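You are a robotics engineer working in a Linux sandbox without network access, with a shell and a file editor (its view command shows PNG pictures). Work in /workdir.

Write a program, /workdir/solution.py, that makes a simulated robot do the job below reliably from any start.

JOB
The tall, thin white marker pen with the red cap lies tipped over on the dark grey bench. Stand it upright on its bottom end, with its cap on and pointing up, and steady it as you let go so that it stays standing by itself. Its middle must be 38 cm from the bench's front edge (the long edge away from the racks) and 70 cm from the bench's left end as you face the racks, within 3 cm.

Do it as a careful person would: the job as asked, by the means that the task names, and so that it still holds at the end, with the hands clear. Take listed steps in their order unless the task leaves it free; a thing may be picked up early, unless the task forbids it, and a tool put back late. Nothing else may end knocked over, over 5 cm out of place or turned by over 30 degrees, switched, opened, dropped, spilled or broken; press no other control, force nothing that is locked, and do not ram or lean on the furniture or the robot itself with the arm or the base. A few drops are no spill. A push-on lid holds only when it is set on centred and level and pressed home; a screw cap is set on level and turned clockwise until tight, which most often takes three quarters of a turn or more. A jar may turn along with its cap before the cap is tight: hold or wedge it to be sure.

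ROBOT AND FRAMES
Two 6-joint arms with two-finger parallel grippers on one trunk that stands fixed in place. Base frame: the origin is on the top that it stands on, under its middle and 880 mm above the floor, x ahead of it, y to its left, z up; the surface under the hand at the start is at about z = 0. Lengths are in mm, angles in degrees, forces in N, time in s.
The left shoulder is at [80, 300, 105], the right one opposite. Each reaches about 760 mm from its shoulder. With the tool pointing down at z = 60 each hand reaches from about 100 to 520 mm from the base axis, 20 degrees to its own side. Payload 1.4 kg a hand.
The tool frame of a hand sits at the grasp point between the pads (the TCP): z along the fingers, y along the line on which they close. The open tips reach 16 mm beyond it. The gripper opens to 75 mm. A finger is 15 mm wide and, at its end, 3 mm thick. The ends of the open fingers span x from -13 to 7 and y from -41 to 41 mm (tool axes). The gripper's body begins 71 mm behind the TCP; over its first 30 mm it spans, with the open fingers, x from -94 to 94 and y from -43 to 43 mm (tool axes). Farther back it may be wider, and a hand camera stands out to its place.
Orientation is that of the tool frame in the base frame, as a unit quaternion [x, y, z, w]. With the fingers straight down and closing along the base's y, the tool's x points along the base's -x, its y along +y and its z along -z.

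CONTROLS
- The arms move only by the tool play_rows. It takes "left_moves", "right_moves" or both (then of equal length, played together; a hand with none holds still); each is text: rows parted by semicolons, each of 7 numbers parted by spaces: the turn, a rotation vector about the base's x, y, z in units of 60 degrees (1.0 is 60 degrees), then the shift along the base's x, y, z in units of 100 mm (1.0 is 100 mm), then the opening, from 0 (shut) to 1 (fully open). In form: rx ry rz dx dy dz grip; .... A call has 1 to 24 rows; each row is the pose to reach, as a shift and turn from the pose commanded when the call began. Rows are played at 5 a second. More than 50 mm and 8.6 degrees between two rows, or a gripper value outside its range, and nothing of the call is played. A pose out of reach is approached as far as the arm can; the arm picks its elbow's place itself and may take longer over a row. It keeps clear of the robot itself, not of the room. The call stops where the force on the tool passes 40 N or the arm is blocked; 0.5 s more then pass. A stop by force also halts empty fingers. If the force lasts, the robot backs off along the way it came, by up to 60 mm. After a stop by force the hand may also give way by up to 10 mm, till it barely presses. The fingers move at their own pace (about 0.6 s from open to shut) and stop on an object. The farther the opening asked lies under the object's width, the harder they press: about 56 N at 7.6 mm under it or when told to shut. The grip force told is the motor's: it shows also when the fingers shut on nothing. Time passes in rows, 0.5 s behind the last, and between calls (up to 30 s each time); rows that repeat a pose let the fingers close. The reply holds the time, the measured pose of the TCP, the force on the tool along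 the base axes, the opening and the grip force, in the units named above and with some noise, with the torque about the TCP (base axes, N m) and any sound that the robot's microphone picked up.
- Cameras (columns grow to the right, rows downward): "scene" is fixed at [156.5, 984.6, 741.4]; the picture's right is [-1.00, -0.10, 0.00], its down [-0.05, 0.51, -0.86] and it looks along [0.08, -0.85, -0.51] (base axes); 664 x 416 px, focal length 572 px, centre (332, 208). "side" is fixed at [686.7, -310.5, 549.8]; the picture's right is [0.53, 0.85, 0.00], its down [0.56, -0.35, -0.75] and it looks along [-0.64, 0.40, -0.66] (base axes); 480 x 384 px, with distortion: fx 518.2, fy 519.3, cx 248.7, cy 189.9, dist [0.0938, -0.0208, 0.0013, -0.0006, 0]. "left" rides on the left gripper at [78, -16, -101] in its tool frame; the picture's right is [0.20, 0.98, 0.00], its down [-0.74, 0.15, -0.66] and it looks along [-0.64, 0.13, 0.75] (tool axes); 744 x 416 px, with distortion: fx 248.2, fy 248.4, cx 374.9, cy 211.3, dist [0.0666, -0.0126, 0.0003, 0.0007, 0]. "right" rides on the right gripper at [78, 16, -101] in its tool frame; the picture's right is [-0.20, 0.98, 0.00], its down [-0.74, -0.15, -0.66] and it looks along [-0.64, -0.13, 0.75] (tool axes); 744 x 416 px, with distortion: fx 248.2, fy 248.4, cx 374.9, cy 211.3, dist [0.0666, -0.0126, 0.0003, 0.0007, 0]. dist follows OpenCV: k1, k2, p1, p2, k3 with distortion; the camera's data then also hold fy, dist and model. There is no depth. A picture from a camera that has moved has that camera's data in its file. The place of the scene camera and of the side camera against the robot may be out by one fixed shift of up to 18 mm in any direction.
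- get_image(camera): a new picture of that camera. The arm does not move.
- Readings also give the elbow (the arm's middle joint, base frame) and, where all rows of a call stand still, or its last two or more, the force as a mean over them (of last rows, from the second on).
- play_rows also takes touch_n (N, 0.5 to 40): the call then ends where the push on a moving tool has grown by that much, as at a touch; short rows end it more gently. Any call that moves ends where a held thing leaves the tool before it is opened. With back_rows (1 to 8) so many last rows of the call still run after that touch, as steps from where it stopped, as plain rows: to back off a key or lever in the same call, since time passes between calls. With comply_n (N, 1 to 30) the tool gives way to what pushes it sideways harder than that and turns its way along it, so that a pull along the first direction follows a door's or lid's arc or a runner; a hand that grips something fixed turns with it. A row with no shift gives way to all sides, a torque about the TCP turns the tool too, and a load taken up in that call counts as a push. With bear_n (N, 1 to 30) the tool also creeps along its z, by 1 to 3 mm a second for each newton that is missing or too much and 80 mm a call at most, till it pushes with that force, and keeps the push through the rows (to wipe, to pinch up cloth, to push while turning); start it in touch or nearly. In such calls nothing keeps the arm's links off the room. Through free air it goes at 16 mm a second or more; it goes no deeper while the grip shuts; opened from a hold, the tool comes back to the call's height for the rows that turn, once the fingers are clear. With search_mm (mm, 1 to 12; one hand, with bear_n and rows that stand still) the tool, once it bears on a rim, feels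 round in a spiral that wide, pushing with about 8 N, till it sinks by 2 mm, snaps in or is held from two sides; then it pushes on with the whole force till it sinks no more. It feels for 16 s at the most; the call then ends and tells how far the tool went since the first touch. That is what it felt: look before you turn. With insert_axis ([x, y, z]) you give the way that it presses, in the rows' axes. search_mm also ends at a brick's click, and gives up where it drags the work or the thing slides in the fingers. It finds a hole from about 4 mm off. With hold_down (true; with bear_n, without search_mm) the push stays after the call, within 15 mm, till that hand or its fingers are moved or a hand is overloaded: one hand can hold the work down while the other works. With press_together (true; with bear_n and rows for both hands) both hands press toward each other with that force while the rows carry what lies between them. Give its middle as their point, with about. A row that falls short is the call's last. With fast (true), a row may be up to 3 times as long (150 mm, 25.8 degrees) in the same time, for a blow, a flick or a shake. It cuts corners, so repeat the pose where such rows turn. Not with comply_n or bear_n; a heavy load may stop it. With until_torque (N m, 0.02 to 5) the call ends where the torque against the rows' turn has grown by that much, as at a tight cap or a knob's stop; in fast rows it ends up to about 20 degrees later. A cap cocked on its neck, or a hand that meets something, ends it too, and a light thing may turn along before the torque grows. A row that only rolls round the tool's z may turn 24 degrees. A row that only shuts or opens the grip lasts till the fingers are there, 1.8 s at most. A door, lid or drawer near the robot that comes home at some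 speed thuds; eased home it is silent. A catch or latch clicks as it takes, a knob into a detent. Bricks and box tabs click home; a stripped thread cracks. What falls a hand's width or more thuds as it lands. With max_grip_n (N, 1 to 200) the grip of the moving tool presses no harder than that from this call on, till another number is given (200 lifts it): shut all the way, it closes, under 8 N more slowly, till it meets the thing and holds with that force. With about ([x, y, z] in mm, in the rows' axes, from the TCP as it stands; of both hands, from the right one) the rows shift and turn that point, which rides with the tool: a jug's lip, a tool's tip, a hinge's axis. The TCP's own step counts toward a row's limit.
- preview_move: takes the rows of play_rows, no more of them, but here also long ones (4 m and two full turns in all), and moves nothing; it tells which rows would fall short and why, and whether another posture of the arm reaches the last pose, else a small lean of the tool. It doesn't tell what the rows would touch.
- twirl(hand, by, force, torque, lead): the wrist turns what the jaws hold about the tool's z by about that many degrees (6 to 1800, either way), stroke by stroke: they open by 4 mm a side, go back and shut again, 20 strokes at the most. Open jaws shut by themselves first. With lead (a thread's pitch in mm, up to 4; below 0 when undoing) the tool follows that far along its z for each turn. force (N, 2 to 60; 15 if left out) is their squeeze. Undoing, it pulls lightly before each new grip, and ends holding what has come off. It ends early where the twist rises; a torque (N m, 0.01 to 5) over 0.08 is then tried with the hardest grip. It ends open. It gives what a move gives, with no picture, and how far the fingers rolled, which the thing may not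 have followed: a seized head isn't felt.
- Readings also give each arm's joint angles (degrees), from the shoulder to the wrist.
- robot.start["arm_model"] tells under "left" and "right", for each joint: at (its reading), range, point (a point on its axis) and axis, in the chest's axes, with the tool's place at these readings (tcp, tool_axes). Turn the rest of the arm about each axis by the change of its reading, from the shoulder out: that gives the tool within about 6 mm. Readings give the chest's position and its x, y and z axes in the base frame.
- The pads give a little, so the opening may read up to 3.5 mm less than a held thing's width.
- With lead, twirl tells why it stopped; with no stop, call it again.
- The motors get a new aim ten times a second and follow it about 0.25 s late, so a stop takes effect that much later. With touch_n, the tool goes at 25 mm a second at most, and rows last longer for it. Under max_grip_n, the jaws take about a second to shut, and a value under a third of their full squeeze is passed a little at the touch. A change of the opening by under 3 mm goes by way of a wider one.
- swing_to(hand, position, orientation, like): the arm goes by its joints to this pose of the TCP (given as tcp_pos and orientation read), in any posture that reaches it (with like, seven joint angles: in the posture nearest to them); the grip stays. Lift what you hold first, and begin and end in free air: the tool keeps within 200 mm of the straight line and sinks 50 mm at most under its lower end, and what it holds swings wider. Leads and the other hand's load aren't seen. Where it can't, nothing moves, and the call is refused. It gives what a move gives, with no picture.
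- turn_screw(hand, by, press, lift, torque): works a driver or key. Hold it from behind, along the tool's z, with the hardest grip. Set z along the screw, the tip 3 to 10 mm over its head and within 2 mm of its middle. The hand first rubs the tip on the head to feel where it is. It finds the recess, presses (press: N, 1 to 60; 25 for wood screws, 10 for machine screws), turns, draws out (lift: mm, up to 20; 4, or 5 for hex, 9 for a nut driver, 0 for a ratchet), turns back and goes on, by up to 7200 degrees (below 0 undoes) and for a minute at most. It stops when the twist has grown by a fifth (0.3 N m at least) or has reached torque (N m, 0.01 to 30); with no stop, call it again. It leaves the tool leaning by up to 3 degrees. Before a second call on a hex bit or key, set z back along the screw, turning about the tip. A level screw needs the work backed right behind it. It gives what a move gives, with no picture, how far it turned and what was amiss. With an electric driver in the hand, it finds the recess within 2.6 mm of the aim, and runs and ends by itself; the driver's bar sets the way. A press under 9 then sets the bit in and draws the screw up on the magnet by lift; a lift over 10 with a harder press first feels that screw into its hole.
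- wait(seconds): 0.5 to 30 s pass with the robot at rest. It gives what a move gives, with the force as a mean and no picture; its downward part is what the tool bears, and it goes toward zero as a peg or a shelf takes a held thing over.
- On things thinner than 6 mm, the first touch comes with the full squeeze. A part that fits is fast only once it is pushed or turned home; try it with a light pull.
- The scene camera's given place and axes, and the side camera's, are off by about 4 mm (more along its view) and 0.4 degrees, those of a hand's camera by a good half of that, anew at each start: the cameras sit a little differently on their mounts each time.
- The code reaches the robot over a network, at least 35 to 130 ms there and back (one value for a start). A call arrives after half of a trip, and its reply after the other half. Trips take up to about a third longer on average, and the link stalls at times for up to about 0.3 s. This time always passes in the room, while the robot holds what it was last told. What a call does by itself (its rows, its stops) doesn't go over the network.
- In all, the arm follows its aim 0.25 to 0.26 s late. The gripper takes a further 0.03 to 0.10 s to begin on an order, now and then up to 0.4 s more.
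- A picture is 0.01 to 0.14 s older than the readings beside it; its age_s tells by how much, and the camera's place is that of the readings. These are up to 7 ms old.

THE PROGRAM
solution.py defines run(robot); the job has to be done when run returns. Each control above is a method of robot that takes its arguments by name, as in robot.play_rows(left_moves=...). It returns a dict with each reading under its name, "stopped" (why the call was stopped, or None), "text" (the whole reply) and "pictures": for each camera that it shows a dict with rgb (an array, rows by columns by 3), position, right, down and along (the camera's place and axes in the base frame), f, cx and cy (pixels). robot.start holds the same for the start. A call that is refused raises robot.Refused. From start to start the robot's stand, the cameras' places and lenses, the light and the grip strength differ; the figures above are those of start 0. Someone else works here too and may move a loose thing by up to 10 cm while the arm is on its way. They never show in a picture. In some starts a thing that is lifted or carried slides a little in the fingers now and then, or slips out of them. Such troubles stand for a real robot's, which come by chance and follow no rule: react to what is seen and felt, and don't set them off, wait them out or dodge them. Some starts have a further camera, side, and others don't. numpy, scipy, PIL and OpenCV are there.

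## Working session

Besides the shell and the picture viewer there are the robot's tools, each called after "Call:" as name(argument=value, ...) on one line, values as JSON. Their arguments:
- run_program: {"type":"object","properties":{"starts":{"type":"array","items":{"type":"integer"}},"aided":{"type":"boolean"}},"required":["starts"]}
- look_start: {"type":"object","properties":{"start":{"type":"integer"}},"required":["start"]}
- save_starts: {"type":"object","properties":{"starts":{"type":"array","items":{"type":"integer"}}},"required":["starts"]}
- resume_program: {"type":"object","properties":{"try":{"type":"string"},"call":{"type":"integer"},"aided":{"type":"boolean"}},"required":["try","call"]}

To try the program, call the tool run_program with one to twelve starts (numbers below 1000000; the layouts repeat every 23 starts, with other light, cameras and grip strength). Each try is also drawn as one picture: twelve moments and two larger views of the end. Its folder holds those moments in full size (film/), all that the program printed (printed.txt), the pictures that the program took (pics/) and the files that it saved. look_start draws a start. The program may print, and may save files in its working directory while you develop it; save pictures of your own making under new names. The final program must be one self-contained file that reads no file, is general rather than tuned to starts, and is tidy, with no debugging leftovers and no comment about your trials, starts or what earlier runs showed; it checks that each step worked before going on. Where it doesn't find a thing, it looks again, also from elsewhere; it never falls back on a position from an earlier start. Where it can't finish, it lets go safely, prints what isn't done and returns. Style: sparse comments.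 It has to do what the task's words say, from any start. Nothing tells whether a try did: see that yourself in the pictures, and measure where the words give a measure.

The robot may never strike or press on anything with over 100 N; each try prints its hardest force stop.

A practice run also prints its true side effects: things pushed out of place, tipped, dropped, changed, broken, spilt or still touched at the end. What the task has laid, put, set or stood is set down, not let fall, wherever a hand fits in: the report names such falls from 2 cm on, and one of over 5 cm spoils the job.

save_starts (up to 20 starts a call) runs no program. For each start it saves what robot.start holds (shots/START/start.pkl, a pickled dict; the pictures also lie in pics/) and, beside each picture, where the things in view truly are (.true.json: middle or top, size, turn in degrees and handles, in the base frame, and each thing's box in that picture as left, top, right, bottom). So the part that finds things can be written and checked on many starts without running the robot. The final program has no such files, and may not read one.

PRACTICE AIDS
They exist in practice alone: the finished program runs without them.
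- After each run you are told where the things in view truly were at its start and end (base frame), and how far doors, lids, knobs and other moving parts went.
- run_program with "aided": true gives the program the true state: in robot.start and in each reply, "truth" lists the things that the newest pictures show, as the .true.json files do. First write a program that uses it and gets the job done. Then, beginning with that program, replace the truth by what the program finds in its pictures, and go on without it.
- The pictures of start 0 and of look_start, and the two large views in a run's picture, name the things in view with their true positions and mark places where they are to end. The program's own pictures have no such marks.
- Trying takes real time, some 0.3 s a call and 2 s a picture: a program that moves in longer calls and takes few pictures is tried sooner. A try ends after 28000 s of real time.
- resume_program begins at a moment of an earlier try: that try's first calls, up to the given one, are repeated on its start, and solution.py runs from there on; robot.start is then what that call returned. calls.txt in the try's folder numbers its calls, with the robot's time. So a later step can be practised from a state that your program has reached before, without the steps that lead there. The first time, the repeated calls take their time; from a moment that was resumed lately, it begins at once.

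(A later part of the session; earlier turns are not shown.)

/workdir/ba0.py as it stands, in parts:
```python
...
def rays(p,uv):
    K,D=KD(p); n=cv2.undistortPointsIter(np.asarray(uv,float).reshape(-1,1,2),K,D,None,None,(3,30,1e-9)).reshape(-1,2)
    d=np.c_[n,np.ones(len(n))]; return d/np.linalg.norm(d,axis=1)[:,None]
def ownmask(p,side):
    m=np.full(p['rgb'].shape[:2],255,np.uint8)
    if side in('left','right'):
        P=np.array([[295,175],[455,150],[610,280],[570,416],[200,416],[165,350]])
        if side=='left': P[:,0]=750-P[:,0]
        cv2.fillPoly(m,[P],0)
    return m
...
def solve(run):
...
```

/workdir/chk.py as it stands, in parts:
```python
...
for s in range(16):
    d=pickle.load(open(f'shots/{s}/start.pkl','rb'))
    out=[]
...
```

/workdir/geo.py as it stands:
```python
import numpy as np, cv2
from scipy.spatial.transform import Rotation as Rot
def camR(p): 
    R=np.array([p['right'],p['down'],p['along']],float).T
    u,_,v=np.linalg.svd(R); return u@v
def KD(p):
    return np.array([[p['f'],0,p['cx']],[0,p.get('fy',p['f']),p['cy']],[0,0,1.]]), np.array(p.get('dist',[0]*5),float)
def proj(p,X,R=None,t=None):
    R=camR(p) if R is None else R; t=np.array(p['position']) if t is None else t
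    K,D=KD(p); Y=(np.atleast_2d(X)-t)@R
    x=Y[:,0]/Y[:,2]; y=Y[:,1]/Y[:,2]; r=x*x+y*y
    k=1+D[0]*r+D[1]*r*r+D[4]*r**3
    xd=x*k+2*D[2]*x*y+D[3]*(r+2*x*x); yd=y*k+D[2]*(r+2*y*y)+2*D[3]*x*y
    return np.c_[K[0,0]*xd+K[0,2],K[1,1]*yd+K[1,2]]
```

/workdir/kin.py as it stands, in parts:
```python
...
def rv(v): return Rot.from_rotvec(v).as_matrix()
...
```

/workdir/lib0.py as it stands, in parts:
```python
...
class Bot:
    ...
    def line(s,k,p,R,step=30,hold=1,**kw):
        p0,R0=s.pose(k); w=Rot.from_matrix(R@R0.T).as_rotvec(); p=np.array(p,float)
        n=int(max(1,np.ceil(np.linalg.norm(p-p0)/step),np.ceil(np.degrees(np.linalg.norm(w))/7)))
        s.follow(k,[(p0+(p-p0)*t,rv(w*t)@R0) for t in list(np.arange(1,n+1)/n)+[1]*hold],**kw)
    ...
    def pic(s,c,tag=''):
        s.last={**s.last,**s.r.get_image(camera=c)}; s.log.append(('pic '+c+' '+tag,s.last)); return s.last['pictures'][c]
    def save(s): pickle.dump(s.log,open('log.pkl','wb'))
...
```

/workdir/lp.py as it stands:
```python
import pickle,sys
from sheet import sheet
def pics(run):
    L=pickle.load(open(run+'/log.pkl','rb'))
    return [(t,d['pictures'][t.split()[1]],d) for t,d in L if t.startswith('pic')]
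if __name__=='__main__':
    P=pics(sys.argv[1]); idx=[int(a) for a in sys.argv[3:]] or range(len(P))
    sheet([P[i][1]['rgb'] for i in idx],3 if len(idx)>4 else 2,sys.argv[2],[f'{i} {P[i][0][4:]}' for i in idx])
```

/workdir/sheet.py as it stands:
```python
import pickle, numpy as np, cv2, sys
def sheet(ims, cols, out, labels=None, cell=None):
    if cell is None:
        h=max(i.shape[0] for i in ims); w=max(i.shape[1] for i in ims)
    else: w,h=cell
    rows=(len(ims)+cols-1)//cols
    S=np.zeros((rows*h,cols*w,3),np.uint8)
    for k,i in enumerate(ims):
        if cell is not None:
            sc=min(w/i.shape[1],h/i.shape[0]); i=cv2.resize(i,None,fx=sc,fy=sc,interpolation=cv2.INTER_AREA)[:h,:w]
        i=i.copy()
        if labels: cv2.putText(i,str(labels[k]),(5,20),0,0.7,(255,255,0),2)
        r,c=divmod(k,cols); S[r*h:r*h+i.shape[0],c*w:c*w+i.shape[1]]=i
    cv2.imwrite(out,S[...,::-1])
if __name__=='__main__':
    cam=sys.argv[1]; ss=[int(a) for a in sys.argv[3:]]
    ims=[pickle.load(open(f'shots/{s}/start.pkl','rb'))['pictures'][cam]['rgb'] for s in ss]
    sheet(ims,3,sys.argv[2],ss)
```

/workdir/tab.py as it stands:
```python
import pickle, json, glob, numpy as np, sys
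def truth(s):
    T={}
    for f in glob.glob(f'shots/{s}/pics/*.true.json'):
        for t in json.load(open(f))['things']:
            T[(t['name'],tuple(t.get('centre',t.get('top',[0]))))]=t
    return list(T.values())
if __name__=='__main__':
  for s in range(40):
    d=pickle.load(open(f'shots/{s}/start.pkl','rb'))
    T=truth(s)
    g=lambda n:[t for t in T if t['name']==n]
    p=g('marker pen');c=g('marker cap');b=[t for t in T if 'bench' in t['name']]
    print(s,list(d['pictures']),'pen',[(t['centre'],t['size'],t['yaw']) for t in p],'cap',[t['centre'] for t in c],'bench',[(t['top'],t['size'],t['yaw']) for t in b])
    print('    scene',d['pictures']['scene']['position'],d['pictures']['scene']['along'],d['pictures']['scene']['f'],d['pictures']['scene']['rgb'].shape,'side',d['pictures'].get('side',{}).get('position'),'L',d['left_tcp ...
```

View /workdir/dev/a.png

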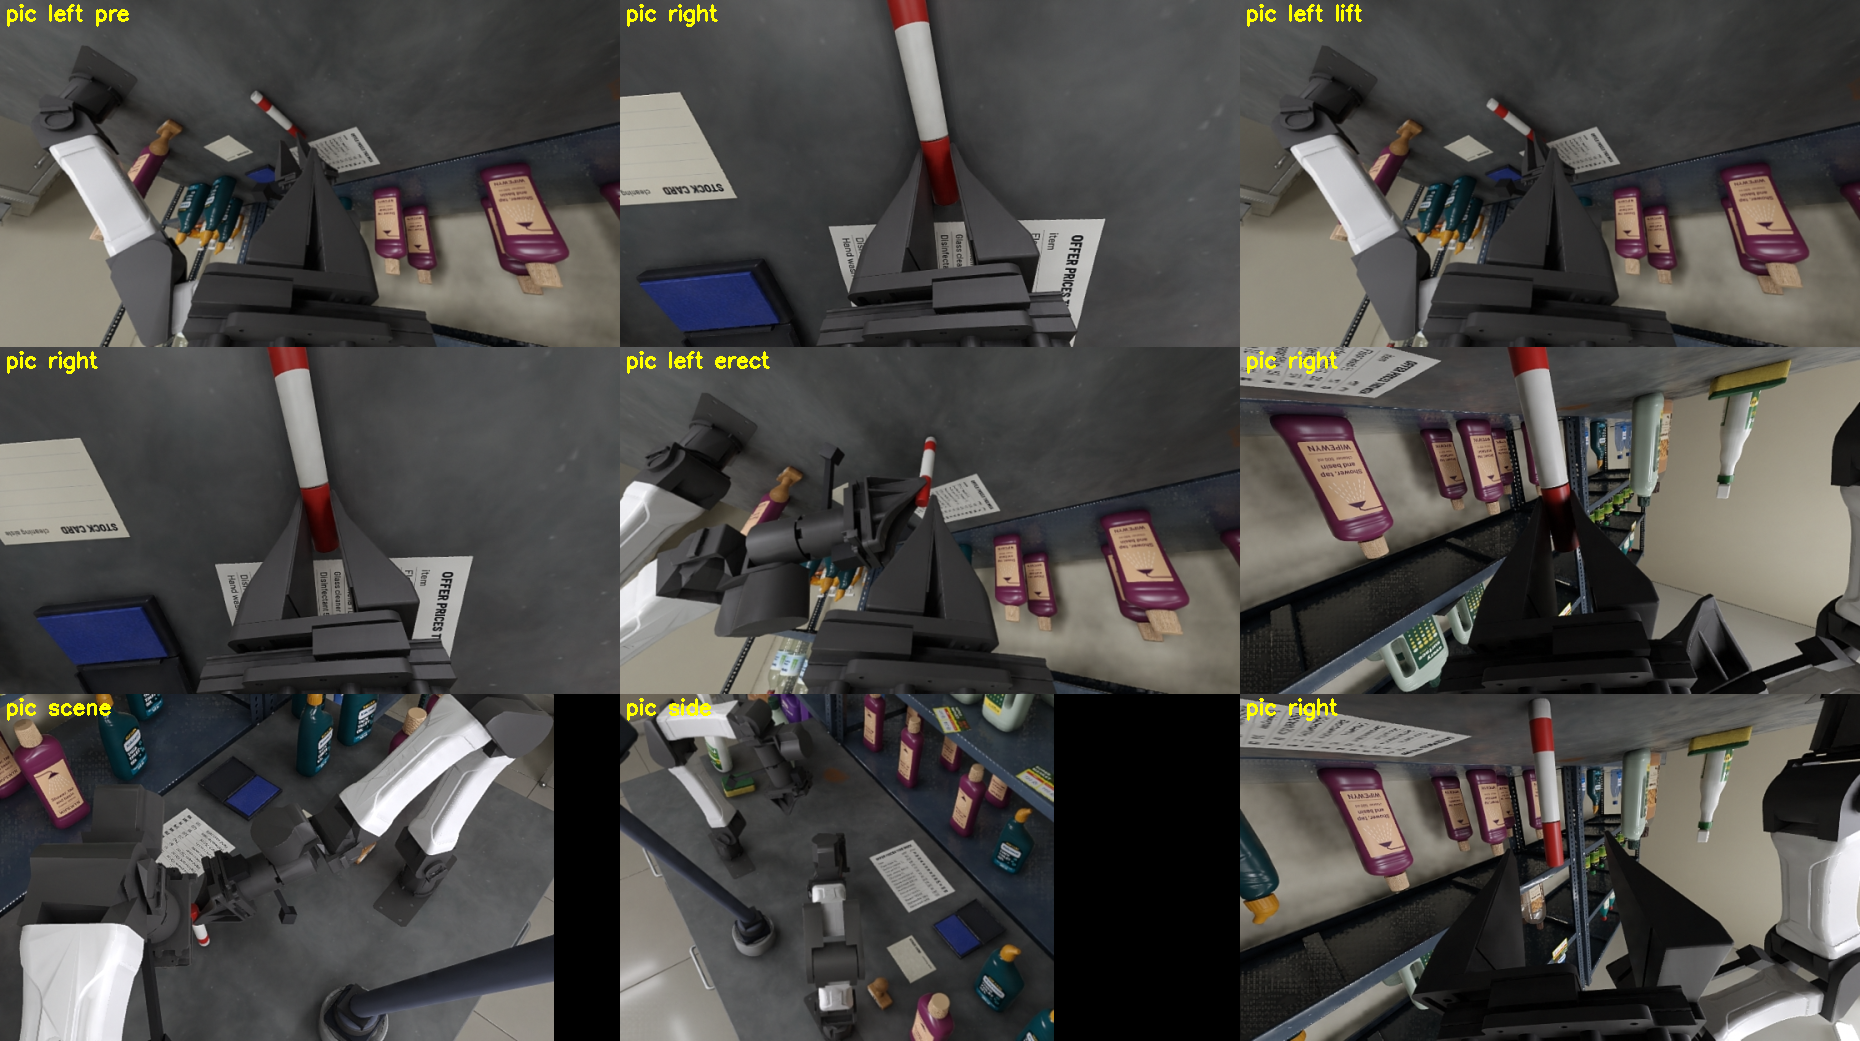

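```bash
cd /workdir; (for s in 0 2; do python3 ba0.py runs/006_start$s; python3 ba1.py runs/006_start$s; done) 2>&1 | grep -v inl
cat > man.py <<'E'
from ba0 import *
lsd=cv2.createLineSegmentDetector(cv2.LSD_REFINE_STD,1.0)
def segs(p,side):
    g=cv2.GaussianBlur(p['rgb'].astype(np.float32).mean(2),(0,0),0.8); g=(255*(g/255)**0.6).astype(np.uint8)
    S=lsd.detect(g)[0].reshape(-1,2,2); L=np.linalg.norm(S[:,0]-S[:,1],axis=1); m=ownmask(p,side); c=S.mean(1).astype(int)
    ok=(L>15)&(m[c[:,1].clip(0,m.shape[0]-1),c[:,0].clip(0,m.shape[1]-1)]>0); S=S[ok]
    a=rays(p,S[:,0]);b=rays(p,S[:,1]); n=np.cross(a,b); n/=np.linalg.norm(n,axis=1)[:,None]; mid=a+b; mid/=np.linalg.norm(mid,axis=1)[:,None]
    return n,mid,L[ok],S
def level(n,mid,L,R):
    for c in np.radians([4,4,3,2,2,1.5,1,1,.7,.7,.7,.7]):
        N=n@R.T; Mi=mid@R.T; s=np.sqrt(1-Mi**2).clip(0.2); E=N/s; k=np.abs(E).argmin(1); i=np.arange(len(n)); r=E[i,k]
        sg=np.hypot(c,np.radians(25/L)); w=np.minimum(L,150)/sg**2/(1+(r/sg)**2)**2
        Jm=np.cross(N,np.eye(3)[k])/s[i,k][:,None]
        H=Jm.T@(Jm*w[:,None]); R=rv(-np.linalg.solve(H,Jm.T@(w*r)))@R
    return R,np.degrees(np.sqrt(np.diag(np.linalg.inv(H/30))))
if __name__=='__main__':
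  for s in range(3):
    V,M=pickle.load(open(f'runs/006_start{s}/ba1.pkl','rb')); E=[]
    for a,A in enumerate(V):
        n,mid,L,S=segs(A['p'],A['side']); R,sd=level(n,mid,L,A['R0']); e=Rot.from_matrix(R@A['R'].T).as_rotvec(degrees=True); E.append(e)
        if s==0 and (a<14 or a in(24,25,41,42,43,44) or np.abs(e[:2]).max()>1): print(a,A['side'],len(n),e,sd)
    E=np.array(E); print(s,'median',np.median(E,0),'mad',np.median(np.abs(E-np.median(E,0)),0),'sweep',E[2:14].mean(0),E[2:14].std(0),'place',E[[41,42]].ravel())
E
python3 man.py
```

```text
46.77609133720398
off [-0.4   0.36 -0.35  0.14  0.05 -3.76] camrot [-0.22  0.21  1.54] camt [-1.78  2.62  1.79] sag [0.04 0.04 0.4  0.37]
off [ 0.6   0.16 -0.23 -1.34 -0.22  0.83] camrot [ 0.04 -0.12  0.14] camt [ 0.43  0.78 -0.6 ] sag [0.04 0.05 0.35 0.1 ]
resid rms [0.05 0.07 0.11] [0.27 0.18 0.28]
48.0238893032074
off [-0.42  0.18 -0.16  0.36 -2.05  0.55] camrot [ 0.25 -0.03 -0.64] camt [ 0.37 -0.02  2.2 ] sag [0.06 0.06 0.34 0.35]
off [-0.3  -0.1   0.26  0.81 -0.22 -3.62] camrot [-0.19 -0.   -0.12] camt [-1.66 -3.91  2.22] sag [0.05 0.06 0.35 0.48]
resid rms [0.07 0.08 0.11] [0.34 0.24 0.33]
0 scene 299 [-0.13 -0.03 -0.36] [0.12 0.1  0.09]
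1 side 110 [-0.34  0.41  0.88] [0.23 0.44 0.36]
2 left 125 [ 0.05 -0.78 -0.59] [0.11 0.17 0.2 ]
3 left 125 [-0.02 -1.   -0.38] [0.16 0.21 0.27]
4 left 140 [ 0.44 -0.71  0.49] [0.11 0.26 0.23]
5 left 151 [-0.11 -0.77  2.9 ] [0.11 0.13 0.26]
6 left 198 [-0.12 -0.66  3.14] [0.12 0.13 0.25]
7 left 96 [-0.   -1.03 -0.65] [0.16 0.29 0.39]
8 left 103 [-0.01 -0.77 -0.52] [0.14 0.25 0.34]
9 left 117 [ 0.18 -0.75 -0.49] [0.16 0.19 0.26]
10 left 96 [ 0.08 -0.82 -0.59] [0.14 0.14 0.13]
11 left 111 [-0.06 -0.8  -0.5 ] [0.14 0.24 0.3 ]
12 left 215 [-0.18 -0.69  3.03] [0.12 0.14 0.25]
13 left 129 [ 0.23 -1.67  2.39] [0.17 0.28 0.14]
23 left 190 [-0.26 -1.    2.09] [0.15 0.15 0.26]
24 left 189 [-0.26 -1.01  0.16] [0.13 0.13 0.26]
25 left 226 [-0.12 -0.73 -0.16] [0.11 0.13 0.22]
27 left 22 [-1.18  1.89 -2.71] [0.6  0.83 0.84]
34 right 107 [ 0.13 -1.13 -0.48] [0.22 0.25 0.23]
37 right 124 [-0.1  -1.59  2.63] [0.17 0.2  0.2 ]
39 right 171 [ 0.27 -1.01 -0.31] [0.13 0.14 0.21]
41 right 198 [ 0.1  -0.99 -0.39] [0.12 0.14 0.19]
42 right 251 [-0.51 -0.57  0.38] [0.11 0.13 0.23]
43 right 59 [ 0.25 -0.97 -0.19] [0.2  0.21 0.34]
44 right 26 [ 2.41 -1.96  3.56] [0.5  0.61 0.51]
0 median [-0.03 -0.76 -0.18] mad [0.14 0.14 0.41] sweep [ 0.04 -0.87  0.69] [0.17 0.26 1.58] place [ 0.1  -0.99 -0.39 -0.51 -0.57  0.38]
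1 median [ 0.19 -0.42  0.73] mad [0.1  0.13 0.37] sweep [ 0.2  -0.5   1.56] [0.09 0.18 1.7 ] place [-0.22 -0.64  1.45 -0.16 -0.69  2.93]
2 median [ 0.09 -0.64  0.21] mad [0.13 0.15 0.22] sweep [ 0.06 -0.59  0.72] [0.15 0.17 1.4 ] place [-0.01 -0.9   0.21 -0.56 -0.6   1.04]
```

```bash
cd /workdir; cat > t3.py <<'E'
from man import *
E=[]
for s in range(40):
    d=pickle.load(open(f'shots/{s}/start.pkl','rb'))
    for c in('scene','side'):
        p=d['pictures'][c]; n,mid,L,S=segs(p,c); R,sd=level(n,mid,L,camR(p))
        if sd[:2].max()<0.25: E.append(Rot.from_matrix(R@camR(p).T).as_rotvec(degrees=True))
E=np.array(E); print(len(E),np.median(E,0),E.mean(0),E.std(0))
# plane of triangulated bench points
for s in range(3):
    V,M=pickle.load(open(f'runs/006_start{s}/ba1.pkl','rb')); X=[]
    for a,b,i,j in M:
        A,B=V[a],V[b]
        if A['side'] in('scene','side') or B['side'] in('scene','side'): continue
        u=A['d'][i]@A['R'].T; v=B['d'][j]@B['R'].T; t=B['t']-A['t']; c=(u*v).sum(1); la=(u@t-c*(v@t))/(1-c*c+1e-12)
        ok=(np.abs(epi(A,B,i,j))<0.002)&(c<0.96)&(la>0); X+=list((A['t']+u*la[:,None])[ok])
    X=np.array(X); X=X[(np.abs(X[:,2])<15)&(X[:,0]<560)]
    w=np.ones(len(X))
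    for _ in range(20):
        A=np.c_[X[:,:2]-[400,0],np.ones(len(X))]; k=np.linalg.lstsq(A*w[:,None],X[:,2]*w,rcond=None)[0]; w=1/(1+(A@k-X[:,2])**2)
    print(s,len(X),np.degrees(k[:2]),k[2],np.median(np.abs(A@k-X[:,2])),X[:,:2].std(0))
V,M=pickle.load(open(f'runs/006_start0/ba1.pkl','rb')); ims=[]
for a in(5,41):
    A=V[a]; n,mid,L,S=segs(A['p'],A['side']); im=cv2.resize(A['p']['rgb'],None,fx=1.3,fy=1.3); R=A['R']
    E=(n@R.T)/np.sqrt(1-(mid@R.T)**2); k=np.abs(E).argmin(1)
    for s,kk,e,l in zip(S*1.3,k,np.degrees(E),L):
        if abs(e[kk])<6 and l>30:
            cv2.line(im,tuple(s[0].astype(int)),tuple(s[1].astype(int)),[(255,0,0),(0,255,0),(255,255,0)][kk]); cv2.putText(im,'%.1f'%abs(e[kk]),tuple(s.mean(0).astype(int)),0,.4,(255,255,255))
    ims.append(im)
cv2.imwrite('dev/a.png',np.hstack(ims)[...,::-1])
E
python3 t3.py
```

```text
58 [ 0.02  0.1  -0.06] [ 0.02  0.05 -0.09] [0.24 0.28 0.25]
0 370 [-3.21 -0.16] 1.0127644482291214 2.4082752486827985 [107.54 118.68]
1 953 [-0.35 -0.16] -2.207645512578359 0.666753651636296 [ 74.   127.46]
2 698 [-0.63 -0.13] -1.8206453699953635 1.1013064367708723 [ 85.14 102.87]
```

View /workdir/dev/a.png

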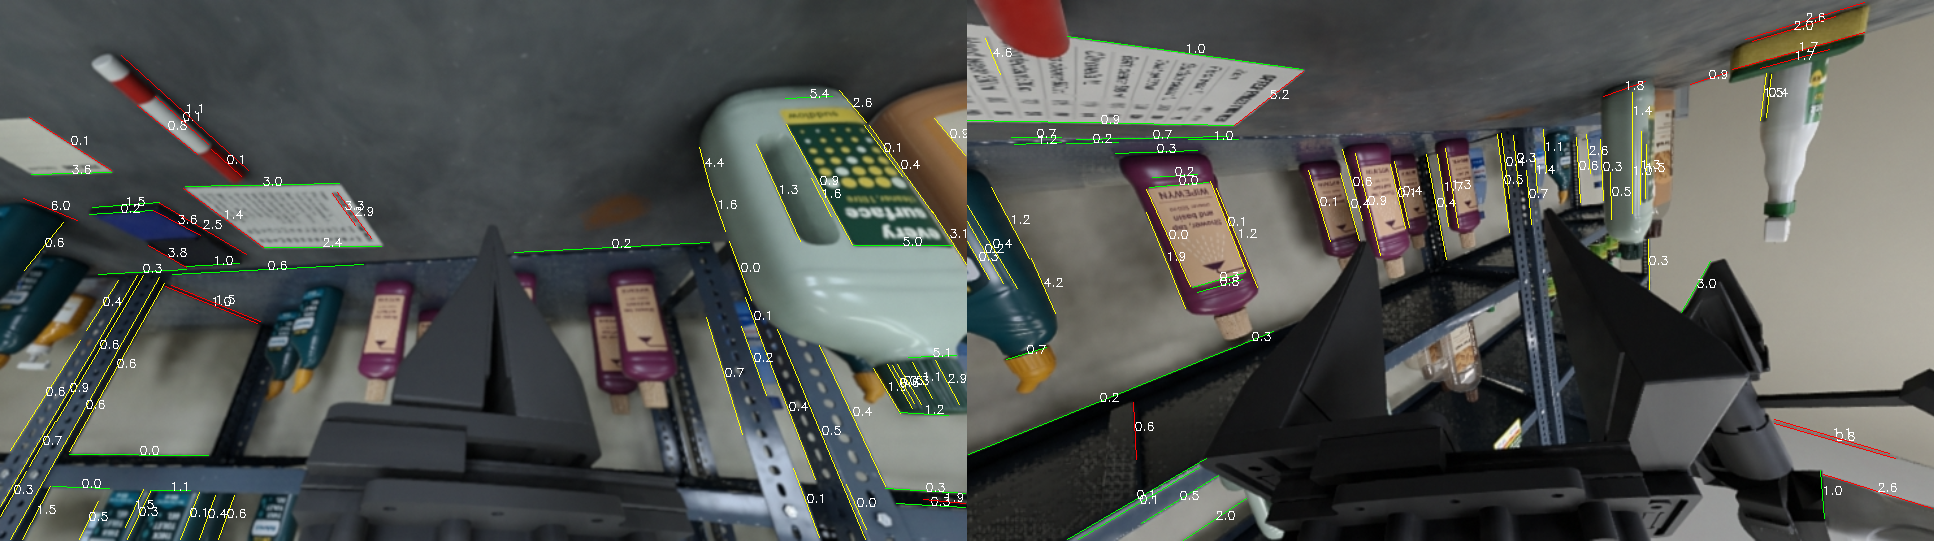

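```bash
cd /workdir; python3 -c "
from lp import *
import cv2,numpy as np
P=pics('runs/007_start2')
a=P[3][1]['rgb'][0:260,320:450]; b=P[35][1]['rgb'][0:260,320:450]; c=P[13][1]['rgb'][90:220,340:405]; d=P[34][1]['rgb'][90:220,340:405]; e=P[14][1]['rgb'][0:260,310:440];f=P[4][1]['rgb'][0:260,310:440]
cv2.imwrite('dev/a.png',np.hstack([cv2.resize(i,(330,660),interpolation=cv2.INTER_CUBIC) for i in (a,f,b,e,c,d)])[...,::-1])
print(b[10:210:12,40:50:3].reshape(-1,12))
"
```

```text
[[ 98  97  97 115 114 115 128 127 128 136 135 136]
 [113 110 110 130 128 128 141 140 141 145 145 146]
 [108  21  18 123  30  28 143  50  49 144  41  39]
 [110  21  17 126  27  25 139  45  44 149  52  51]
 [108  19  16 126  25  23 140  40  39 160  64  65]
 [138 126 124 153 145 145 163 159 160 174 171 173]
 [116 115 111 144 142 141 162 162 162 178 177 178]
 [102 101  98 139 137 134 160 159 159 174 174 174]
 [ 86  83  78 126 124 121 153 151 150 170 169 170]
 [ 78  76  70 113 112 108 147 146 143 164 164 164]
 [ 80  74  65 101  99  95 140 139 137 159 158 158]
 [143 124 104  87  84  78 125 124 120 152 150 150]
 [132  96 115  46  27  26  65  44  40  47  17  15]
 [127 104  82  89  54  42  71  14  10 107  21  16]
 [  3   6   8   9   6   8  61  15  13  87  15  12]
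 [  3   5   6  13  12  11  51  23  21  73  13  10]
 [ 67  65  59  56  52  48  56  50  45  62  13  11]]
```

View /workdir/dev/a.png

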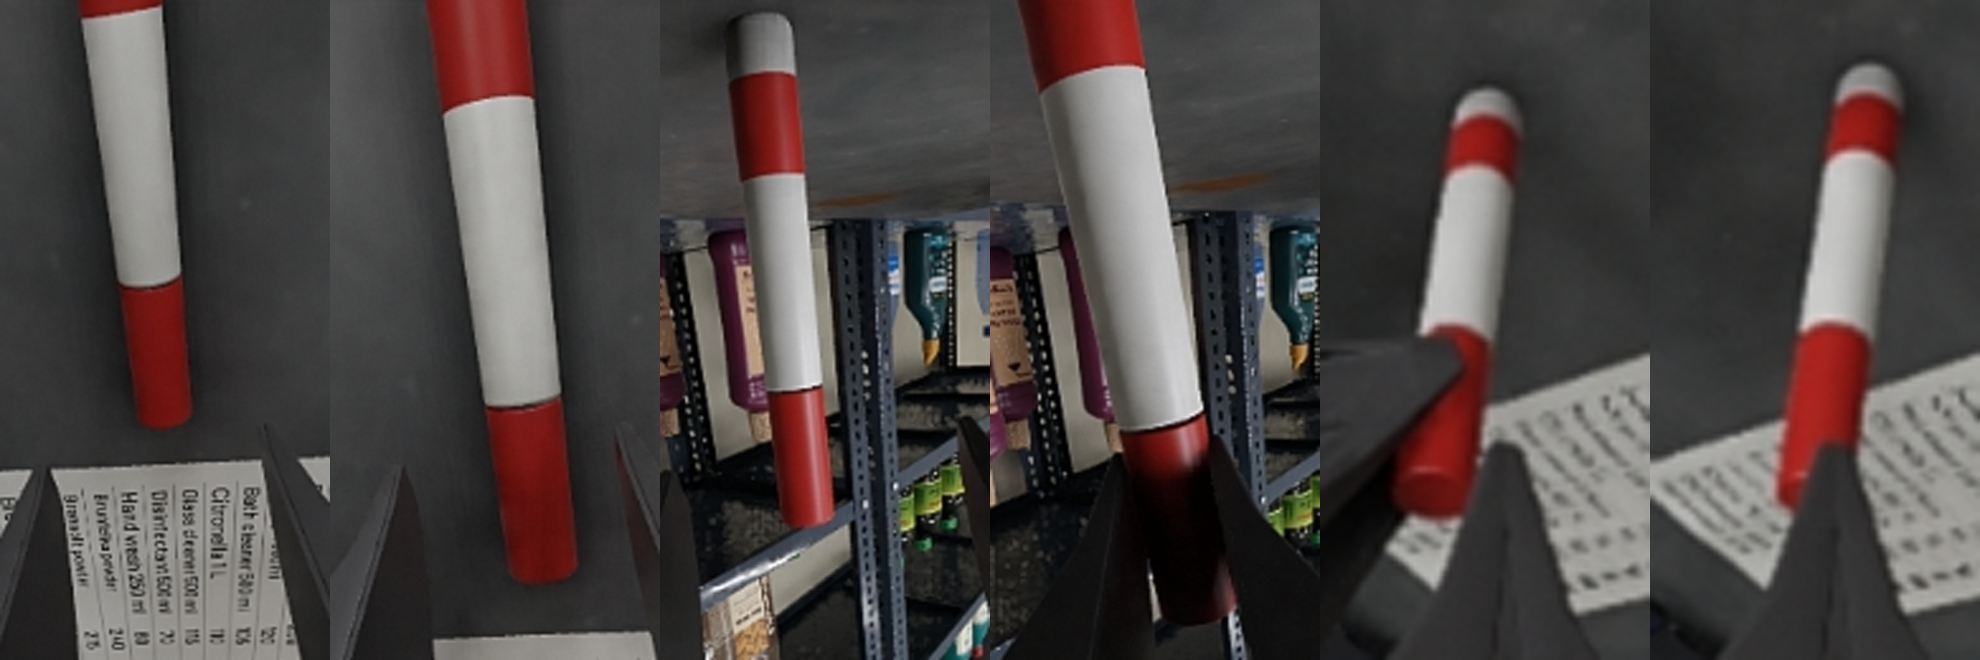

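```bash
cd /workdir; mkdir -p src; cat > src/a_head.py <<'E'
"""Stand the marker pen upright, cap up, at a place measured from the bench's edges.

The left hand's camera measures the bench and watches. The right hand takes the pen by its cap,
turns it upright and sets it down. Hand pictures are levelled on the room's straight lines,
because the joint readings are some degrees off. Lengths are in mm, in the base frame.
"""
from dataclasses import dataclass

import cv2
import numpy as np
from scipy.ndimage import gaussian_filter1d, map_coordinates
from scipy.spatial.transform import Rotation

FROM_FRONT, FROM_LEFT = 380.0, 700.0

# Pen, measured from its bottom end: white foot, red band, white barrel, red cap.
BAND_START, BAND_END, CAP_START, PEN_LENGTH = 15.0, 38.0, 91.0, 135.0
BARREL_RADIUS, CAP_RADIUS = 8.5, 9.0

UP = np.array([0.0, 0.0, 1.0])
HANDS = ("left", "right")


class Trouble(Exception):
    """A step did not work."""


def unit(v):
    v = np.asarray(v, float)
    return v / np.maximum(np.linalg.norm(v, axis=-1, keepdims=True), 1e-12)


def turn(rotvec):
    return Rotation.from_rotvec(rotvec).as_matrix()


def turn_between(start, end):
    return Rotation.from_matrix(end @ start.T).as_rotvec()


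def orthonormal(matrix):
    u, _, vt = np.linalg.svd(matrix)
    return u @ vt


def angle_between(a, b):
    return float(np.degrees(np.arccos(np.clip(unit(a) @ unit(b), -1, 1))))


def heading(v):
    return float(np.degrees(np.arctan2(v[1], v[0])))


def level_direction(degrees):
    return np.array([np.cos(np.radians(degrees)), np.sin(np.radians(degrees)), 0.0])


def wrap(degrees, period=360.0):
    return (degrees + period / 2) % period - period / 2


def tool_axes(azimuth, pitch):
    """Fingers toward `azimuth`, `pitch` below level, closing level, camera underneath."""
    z = np.cos(np.radians(pitch)) * level_direction(azimuth) - np.sin(np.radians(pitch)) * UP
    y = level_direction(azimuth + 90)
    return np.column_stack([np.cross(y, z), y, z])


E
cat > src/b_see.py <<'E'
class View:
    """A picture with its camera's place; `axes` holds right, down and along as columns."""

    def __init__(self, name, picture):
        self.name = name
        self.rgb = np.asarray(picture["rgb"], np.float32)
        self.place = np.array(picture["position"], float)
        self.axes = orthonormal(np.column_stack([picture[k] for k in ("right", "down", "along")]))
        self.f = picture["f"]
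        self.matrix = np.array([[self.f, 0, picture["cx"]],
                                [0, picture.get("fy", self.f), picture["cy"]], [0, 0, 1]], float)
        self.dist = np.array(picture.get("dist", np.zeros(5)), float)

    def project(self, points):
        """Pixels of points; those far outside the field of view land outside the picture."""
        local = (np.asarray(points) - self.place) @ self.axes
        x, y = np.moveaxis(local[..., :2] / np.maximum(local[..., 2:], 1e-6), -1, 0)
        k1, k2, p1, p2, k3 = self.dist
        r = np.minimum(x * x + y * y, 4.0)
        radial = 1 + r * (k1 + r * (k2 + r * k3))
        x, y = np.clip(x, -4, 4), np.clip(y, -4, 4)
        bent = np.stack([x * radial + 2 * p1 * x * y + p2 * (r + 2 * x * x),
                         y * radial + p1 * (r + 2 * y * y) + 2 * p2 * x * y], -1)
        return bent * np.diag(self.matrix)[:2] + self.matrix[:2, 2]

    def rays(self, pixels):
        flat = cv2.undistortPointsIter(np.asarray(pixels, float).reshape(-1, 1, 2), self.matrix,
                                       self.dist, None, None, (3, 30, 1e-9)).reshape(-1, 2)
        return unit(np.column_stack([flat, np.ones(len(flat))])) @ self.axes.T

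    def inside(self, pixels):
        rows, columns = self.rgb.shape[:2]
        return ((pixels >= 1) & (pixels <= [columns - 2, rows - 2])).all(-1)

    def clear_of_fingers(self, pixels):
        if self.name not in HANDS:
            return np.ones(pixels.shape[:-1], bool)
        x, y = np.moveaxis((pixels - self.matrix[:2, 2]) / self.f, -1, 0)
        return (y < -0.25) | (np.abs(x) > np.minimum(0.65 + 1.1 * y, 0.97))

    def at_height(self, point, z):
        """Where the line of sight through `point` has the height z."""
        sight = point - self.place
        return self.place + sight * (z - self.place[2]) / min(sight[2], -1e-6)


def sample(image, pixels):
    return map_coordinates(image, [pixels[..., 1], pixels[..., 0]], order=1, mode="nearest")


def straight_lines(view):
    """For each straight edge: the normal of its plane of sight, its middle ray, its length."""
    grey = cv2.GaussianBlur(view.rgb.mean(2), (0, 0), 0.8)
    grey = (255 * (grey / 255) ** 0.6).astype(np.uint8)
    found = cv2.createLineSegmentDetector(cv2.LSD_REFINE_STD, 1.0).detect(grey)[0]
    ends = np.zeros((0, 2, 2)) if found is None else found.reshape(-1, 2, 2)
    length = np.linalg.norm(ends[:, 0] - ends[:, 1], axis=1)
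    keep = (length > 15) & view.clear_of_fingers(ends.mean(1))
    if keep.sum() < 8:
        raise Trouble(f"the {view.name} camera shows too few straight lines")
    a, b = view.rays(ends[keep, 0]), view.rays(ends[keep, 1])
    return unit(np.cross(a, b)), unit(a + b), length[keep]


def square_up(normals, middles, lengths, guess, frames=None):
    """The turn that makes most lines run along the axes, with its uncertainty in degrees.

    With `frames` (one per line) the turn is applied first and each line's frame after it.
    """
    frames = np.broadcast_to(np.eye(3) if frames is None else frames, (len(normals), 3, 3))
    each = np.arange(len(normals))
    fix = guess
    for slack in np.radians([4, 4, 3, 2, 2, 1.5, 1, 1, 0.7, 0.7, 0.5, 0.5, 0.5]):
        n, m = normals @ fix.T, middles @ fix.T
        reach = np.sqrt(np.maximum(1 - np.einsum("nij,nj->ni", frames, m) ** 2, 0.04))
        misses = np.einsum("nij,nj->ni", frames, n) / reach
        axis = np.abs(misses).argmin(1)
        miss = misses[each, axis]
        sigma = np.hypot(slack, np.radians(25 / lengths))
        weight = np.minimum(lengths, 150) / 30 / sigma ** 2 / (1 + (miss / sigma) ** 2) ** 2
        slope = np.cross(n, frames[each, axis]) / reach[each, axis][:, None]
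        normal = slope.T @ (slope * weight[:, None]) + np.eye(3) / np.radians(5) ** 2
        fix = turn(-np.linalg.solve(normal, slope.T @ (weight * miss))) @ fix
    support = np.sum(np.minimum(lengths, 150) / (1 + (miss / sigma) ** 2) ** 2)
    return fix, np.degrees(np.sqrt(np.diag(np.linalg.inv(normal)))), support


def best_square(lines, yaws, frames=None):
    fits = [square_up(*lines, turn(np.radians(yaw) * UP), frames) for yaw in yaws]
    return max(fits, key=lambda fit: fit[2])[:2]


@dataclass
class Pen:
    foot: np.ndarray
    axis: np.ndarray
    match: float = 0.0

    def at(self, height):
        return self.foot + np.multiply.outer(height, self.axis)

    @property
    def tilt(self):
        return angle_between(self.axis, UP)


def pen_surface(view, pen, heights, angles, grow=0.0):
    """Points on the pen; angle 0 faces the camera and 1 or -1 lies on the outline."""
    heights, angles = np.broadcast_arrays(heights, angles)
    to_camera = view.place - pen.foot
    to_camera = to_camera - pen.axis * (to_camera @ pen.axis)
    facing = unit(to_camera)
    radius = np.where(heights >= CAP_START, CAP_RADIUS, BARREL_RADIUS) + grow
    phi = angles * np.arccos(np.clip(radius / max(np.linalg.norm(to_camera), 1e-6), 0, 1))
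    around = (np.multiply.outer(np.cos(phi), facing)
              + np.multiply.outer(np.sin(phi), np.cross(pen.axis, facing)))
    return pen.at(heights) + radius[..., None] * around, around


def is_red_part(heights):
    return ((heights > BAND_START) & (heights < BAND_END)) | (heights > CAP_START)


def pen_edges(view, pen):
    """Points on the pen's edges, the way out of each, and whether red lies inside it."""
    heights = np.r_[np.linspace(3, BAND_START - 3, 3), np.linspace(BAND_START + 3, BAND_END - 3, 7),
                    np.linspace(BAND_END + 3, CAP_START - 3, 14),
                    np.linspace(CAP_START + 3, PEN_LENGTH - 4, 10)]
    edges = []
    for side in (-1.0, 1.0):
        edges.append((*pen_surface(view, pen, heights, side), is_red_part(heights)))
    across = np.linspace(-0.55, 0.55, 7)
    camera_height = (view.place - pen.foot) @ pen.axis
    for height, way, red in ((0, -1, False), (BAND_START, -1, True), (BAND_END, 1, True),
                             (CAP_START, -1, True), (PEN_LENGTH, 1, True)):
        is_end = height in (0, PEN_LENGTH)
        far_rim = is_end and way * (camera_height - height) > 0
        points, _ = pen_surface(view, pen, height, across + 2 * far_rim, -0.7 * is_end)
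        edges.append((points, np.tile(way * pen.axis, (7, 1)), np.full(7, red)))
    return [np.concatenate(part) for part in zip(*edges)]


def fit_pen(view, pen, redness, brightness):
    """Move the pen's model until its edges lie on those in the picture."""
    first_axis = pen.axis
    for share in (0.9, 0.7, 0.5, 0.4, 0.3, 0.25, 0.2, 0.2):
        middle = pen.at(PEN_LENGTH / 2)
        sight = middle - view.place
        span = max(2.0, share * view.f * CAP_RADIUS / np.linalg.norm(sight))
        points, outward, red = pen_edges(view, pen)
        pixels = view.project(points)
        normal = unit(view.project(points + 0.1 * outward) - pixels)
        offsets = np.arange(-span - 1, span + 1.01, 0.25)
        probes = pixels[:, None] + offsets[:, None] * normal[:, None]
        profile = np.where(red[:, None], sample(redness, probes), sample(brightness, probes))
        fall = -4 * gaussian_filter1d(profile, 3, axis=1, order=1, mode="nearest")
        fall = np.where(red[:, None], fall, np.maximum(fall, -0.5 * fall))
        peak = (fall * np.exp(-0.5 * (offsets / span) ** 2)).argmax(1)
        miss, strength = offsets[peak], fall[np.arange(len(peak)), peak]
        usable = view.inside(probes).all(1) & (np.abs(miss) < span + 0.5)
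        trust = usable * np.clip((strength - 2) / 10, 0, 1)

        pivots = np.array([unit(np.cross(pen.axis, sight)), np.zeros(3)])
        pivots[1] = np.cross(pen.axis, pivots[0])
        motions = [*np.eye(3), *(np.cross(p, points - middle) * np.radians(1) for p in pivots)]
        slope = np.column_stack([((view.project(points + 0.1 * m) - pixels) * normal).sum(1) * 10
                                 for m in motions])
        prior = np.array([1e-4, 1e-4, 1e-4, 0.02, 1e-3])
        drift = np.r_[0, 0, 0, np.degrees(pivots @ np.cross(first_axis, pen.axis))]
        step = np.zeros(5)
        for scale in (1.0, 0.5, 0.25, 0.25):
            weight = trust / (1 + ((miss - slope @ step) / (scale * span)) ** 2) ** 2
            step = np.linalg.solve(slope.T @ (slope * weight[:, None]) + np.diag(prior),
                                   slope.T @ (weight * miss) - prior * drift)
        axis = turn(np.radians(step[3:]) @ pivots) @ pen.axis
        pen = Pen(middle + step[:3] - axis * PEN_LENGTH / 2, axis)
    return pen


def pen_match(view, pen, red_mask, brightness):
    """How well the picture's colours agree with the pen's model, at most 1."""
    def shares(low, high, angles=np.linspace(-0.5, 0.5, 5), grow=0.0):
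        pixels = view.project(pen_surface(view, pen, np.linspace(low, high, 12)[:, None],
                                          angles, grow)[0])
        seen = view.inside(pixels)
        if seen.sum() < 5:
            return None
        pixels = pixels[seen]
        return sample(red_mask, pixels).mean(), np.median(sample(brightness, pixels))

    foot, band = shares(3, BAND_START - 3), shares(BAND_START + 3, BAND_END - 2)
    barrel, cap = shares(BAND_END + 4, CAP_START - 4), shares(CAP_START + 3, PEN_LENGTH - 3)
    beside = shares(BAND_START, PEN_LENGTH, np.array([-1.0, 1.0]), 5.0)
    beyond = shares(PEN_LENGTH + 10, PEN_LENGTH + 20, grow=-6.0)
    if None in (band, barrel, cap, beside) or barrel[1] < 1.8 * band[1] + 10:
        return 0.0
    match = band[0] * (1 - barrel[0]) * (0.7 + 0.3 * cap[0]) * max(0.0, 1 - 3 * beside[0])
    if foot:
        match *= (1 - foot[0]) * np.clip(foot[1] / barrel[1] / 0.5, 0, 1)
    else:
        match *= 0.9
    return match * (1 - beyond[0] if beyond else 1) * (cap[0] > 0.15)


def barrel_candidates(view, red_mask):
    """Pairs of rays to the facing ends of two red patches that could frame the white barrel."""
    count, labels, stats, _ = cv2.connectedComponentsWithStats(red_mask.astype(np.uint8))
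    largest = 1 + np.argsort(-stats[1:count, cv2.CC_STAT_AREA])[:14]
    patches = [np.argwhere(labels == k)[:, ::-1].astype(float)
               for k in largest if stats[k, cv2.CC_STAT_AREA] >= 12]
    for i, a in enumerate(patches):
        for b in patches[:i]:
            way = unit(b.mean(0) - a.mean(0))
            ends = [p[p @ w >= np.percentile(p @ w, 80)].mean(0) for p, w in ((a, way), (b, -way))]
            ends = [e + w * (np.percentile(p @ w, 97) - e @ w)
                    for e, p, w in zip(ends, (a, b), (way, -way))]
            gap, size = np.linalg.norm(ends[1] - ends[0]), np.sqrt(max(len(a), len(b)))
            between = np.linspace(*ends, 9)[2:-2]
            bright = np.median(sample(view.rgb[..., 2], between))
            dark = np.median(sample(view.rgb[..., 2], np.r_[a, b]))
            if 0.6 * size < gap < 5 * size and bright > 1.8 * dark + 10:
                first, second = view.rays(ends)
                yield first, second
                yield second, first


def find_pen(view, axis=None):
    """The best match for the pen in a picture: lying, or pointing roughly along `axis`."""
    r, g, b = np.moveaxis(view.rgb, -1, 0)
    redness = np.maximum(r - np.maximum(g, b) - 0.5 * np.abs(g - b), 0)
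    red_mask = (redness > 0.38 * r + 7).astype(np.float32)
    brightness = (g + b) / 2
    best = None
    for to_band, to_cap in barrel_candidates(view, red_mask):
        plane = unit(np.cross(to_band, to_cap))
        if axis is None:
            way = unit(np.cross(plane, UP))
            way *= np.sign(np.cross(to_band, way) @ plane)
        elif abs(plane @ axis) < 0.6:
            way = unit(axis - plane * (plane @ axis))
        else:
            continue
        depths = np.linalg.lstsq(np.column_stack([-to_band, to_cap]),
                                 (CAP_START - BAND_END) * way, rcond=None)[0]
        if not 50 < depths.min() < 2500:
            continue
        surface = view.place + depths[0] * to_band
        behind = unit(to_band - way * (to_band @ way)) * BARREL_RADIUS
        pen = fit_pen(view, Pen(surface + behind - BAND_END * way, way), redness, brightness)
        pen.match = pen_match(view, pen, red_mask, brightness)
        if pen.match > (best.match if best else 0.5) and angle_between(pen.axis, way) < 35:
            best = pen
    return best


E
cat > t4.py <<'E'
exec(open('src/a_head.py').read()+open('src/b_see.py').read())
import pickle,json,time,sys
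from tab import truth
from sheet import sheet
from lp import pics
np.set_printoptions(precision=1,suppress=True,linewidth=200)
def draw(v,pen,size=220):
    pts=v.project(pen_edges(v,pen)[0]); c=(pts.min(0)+pts.max(0))/2; h=max(np.ptp(pts,axis=0))/2*1.2; k=size/2/h
    M=np.array([[k,0,size/2-k*c[0]],[0,k,size/2-k*c[1]]]); im=cv2.warpAffine(v.rgb,M,(size,size),flags=cv2.INTER_CUBIC).clip(0,255).astype(np.uint8)
    for p in pts@M[:,:2].T+M[:,2]: cv2.circle(im,tuple((p*16).astype(int)),12,(0,255,0),-1,cv2.LINE_AA,4)
    return im
if __name__=='__main__':
  t=time.time(); miss=[]; E={}
  for s in range(40):
    d=pickle.load(open(f'shots/{s}/start.pkl','rb')); c0=np.array([t for t in truth(s) if t['name']=='marker pen'][0]['centre'])
    for c,p in d['pictures'].items():
        v=View(c,p); pen=find_pen(v); T={t['name']:t.get('box') for t in json.load(open(f'shots/{s}/pics/000_{c}.true.json'))['things']}
        if pen is None:
            if T.get('marker cap') and T.get('marker pen'): miss.append((s,c,T['marker pen'],T['marker cap']))
            continue
        e=v.at_height(pen.at(61),9)-c0; E.setdefault(c,[]).append(np.r_[e[:2],pen.at(61)[2]-9,heading(pen.axis),pen.tilt-90,pen.match*10])
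        if np.abs(e).max()>40 or abs(heading(pen.axis))>10: print('BAD',s,c,e,heading(pen.axis),pen.match)
  for c in E: print(c,len(E[c]),'mean',np.mean(E[c],0),'std',np.std(E[c],0),'min',np.min(E[c],0))
  print(miss,time.time()-t)
  P=pics('runs/007_start2'); ims=[];lab=[]
  for i in (2,3,4,7,10,12,11,13,14,15,20,30,31,32,34,35):
    v=View(P[i][0].split()[1],P[i][1]); pen=find_pen(v,UP if i>=13 else None)
    print(i,v.name,None if pen is None else (pen.foot,pen.axis*57.3,round(pen.match,2)))
    if pen: ims.append(draw(v,pen,240)); lab.append(i)
  sheet(ims,8,'dev/a.png',lab)
E
python3 t4.py
```

```text
BAD 19 side [ 3.6 10.5  0. ] 177.77714195036918 0.7427748
scene 39 mean [-4.2  0.9 -9.7 -1.2 -2.2  8.7] std [ 7.9  9.4 12.   1.7  1.7  0.6] min [-16.3 -18.1 -30.   -4.7  -6.9   7. ]
right 13 mean [-1.8  3.3 10.   1.6  0.9  8.9] std [6.  9.4 6.9 2.4 2.6 0.4] min [-8.1 -6.7 -1.2 -2.  -6.5  8.1]
side 36 mean [ -1.   -0.5 -15.9   4.6  -1.8   8.5] std [ 7.7  7.9 25.  29.3  2.4  0.9] min [-16.  -20.  -97.1  -4.2  -6.4   5.3]
left 21 mean [-5.5 -0.3 13.7 -2.5  3.1  9.2] std [ 6.1 13.8  7.1  2.1  1.7  0.2] min [-16.5 -27.5   0.1  -5.2  -0.2   9. ]
[(1, 'left', [88, -9, 139, 49], [113, 45, 161, 100]), (7, 'left', [54, -10, 105, 39], [76, 34, 129, 95]), (11, 'left', [70, -10, 115, 31], [84, 26, 135, 89]), (28, 'left', [91, -9, 155, 76], [128, 73, 174, 124]), (30, 'left', [152, -7, 204, 86], [180, 82, 216, 132]), (32, 'left', [59, -10, 108, 34], [77, 29, 130, 89])] 24.613093852996826
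2 left (array([228.8, -46.9,   2.7]), array([57.1,  1.2,  4.8]), np.float32(0.76))
3 right None
4 right (array([215.7, -26.9,  24.5]), array([57.1, -3.9, -3.5]), np.float32(0.9))
7 right (array([214.5, -25.5,  22.8]), array([57.1, -3.5, -3.1]), np.float32(0.9))
10 right (array([214.1, -34. ,  23.4]), array([57.2, -0.1, -3.2]), np.float32(0.9))
12 right (array([215.2, -33.9,  36. ]), array([57.2,  0. , -3.1]), np.float32(0.9))
11 left (array([227.2, -51.1,  20. ]), array([56.8,  5.3,  4.9]), np.float32(0.7))
13 left (array([279.5,  46.8,  11.8]), array([-4.4,  2.6, 57.1]), np.float32(0.78))
14 right (array([249.3,  46.7,  14.2]), array([ 2.4,  3.3, 57.2]), np.float32(0.69))
15 scene None
20 left (array([281.3,  48.8,   4.6]), array([-4.5,  1.8, 57.1]), np.float32(0.8))
30 left (array([283.8,  60.6,   8.2]), array([-4.5,  2.2, 57.1]), np.float32(0.78))
31 right (array([254. ,  58.7,   4. ]), array([ 2.6,  2. , 57.2]), np.float32(0.69))
32 left (array([287.2,  57.8,   1.7]), array([-3.2, -1.5, 57.2]), np.float32(0.84))
34 left (array([284.5,  59.9,   5.4]), array([-0.4, -2. , 57.3]), np.float32(0.83))
35 right (array([257.4,  59.6,   9.2]), array([ 5.1, -1.2, 57.1]), np.float32(0.79))
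```

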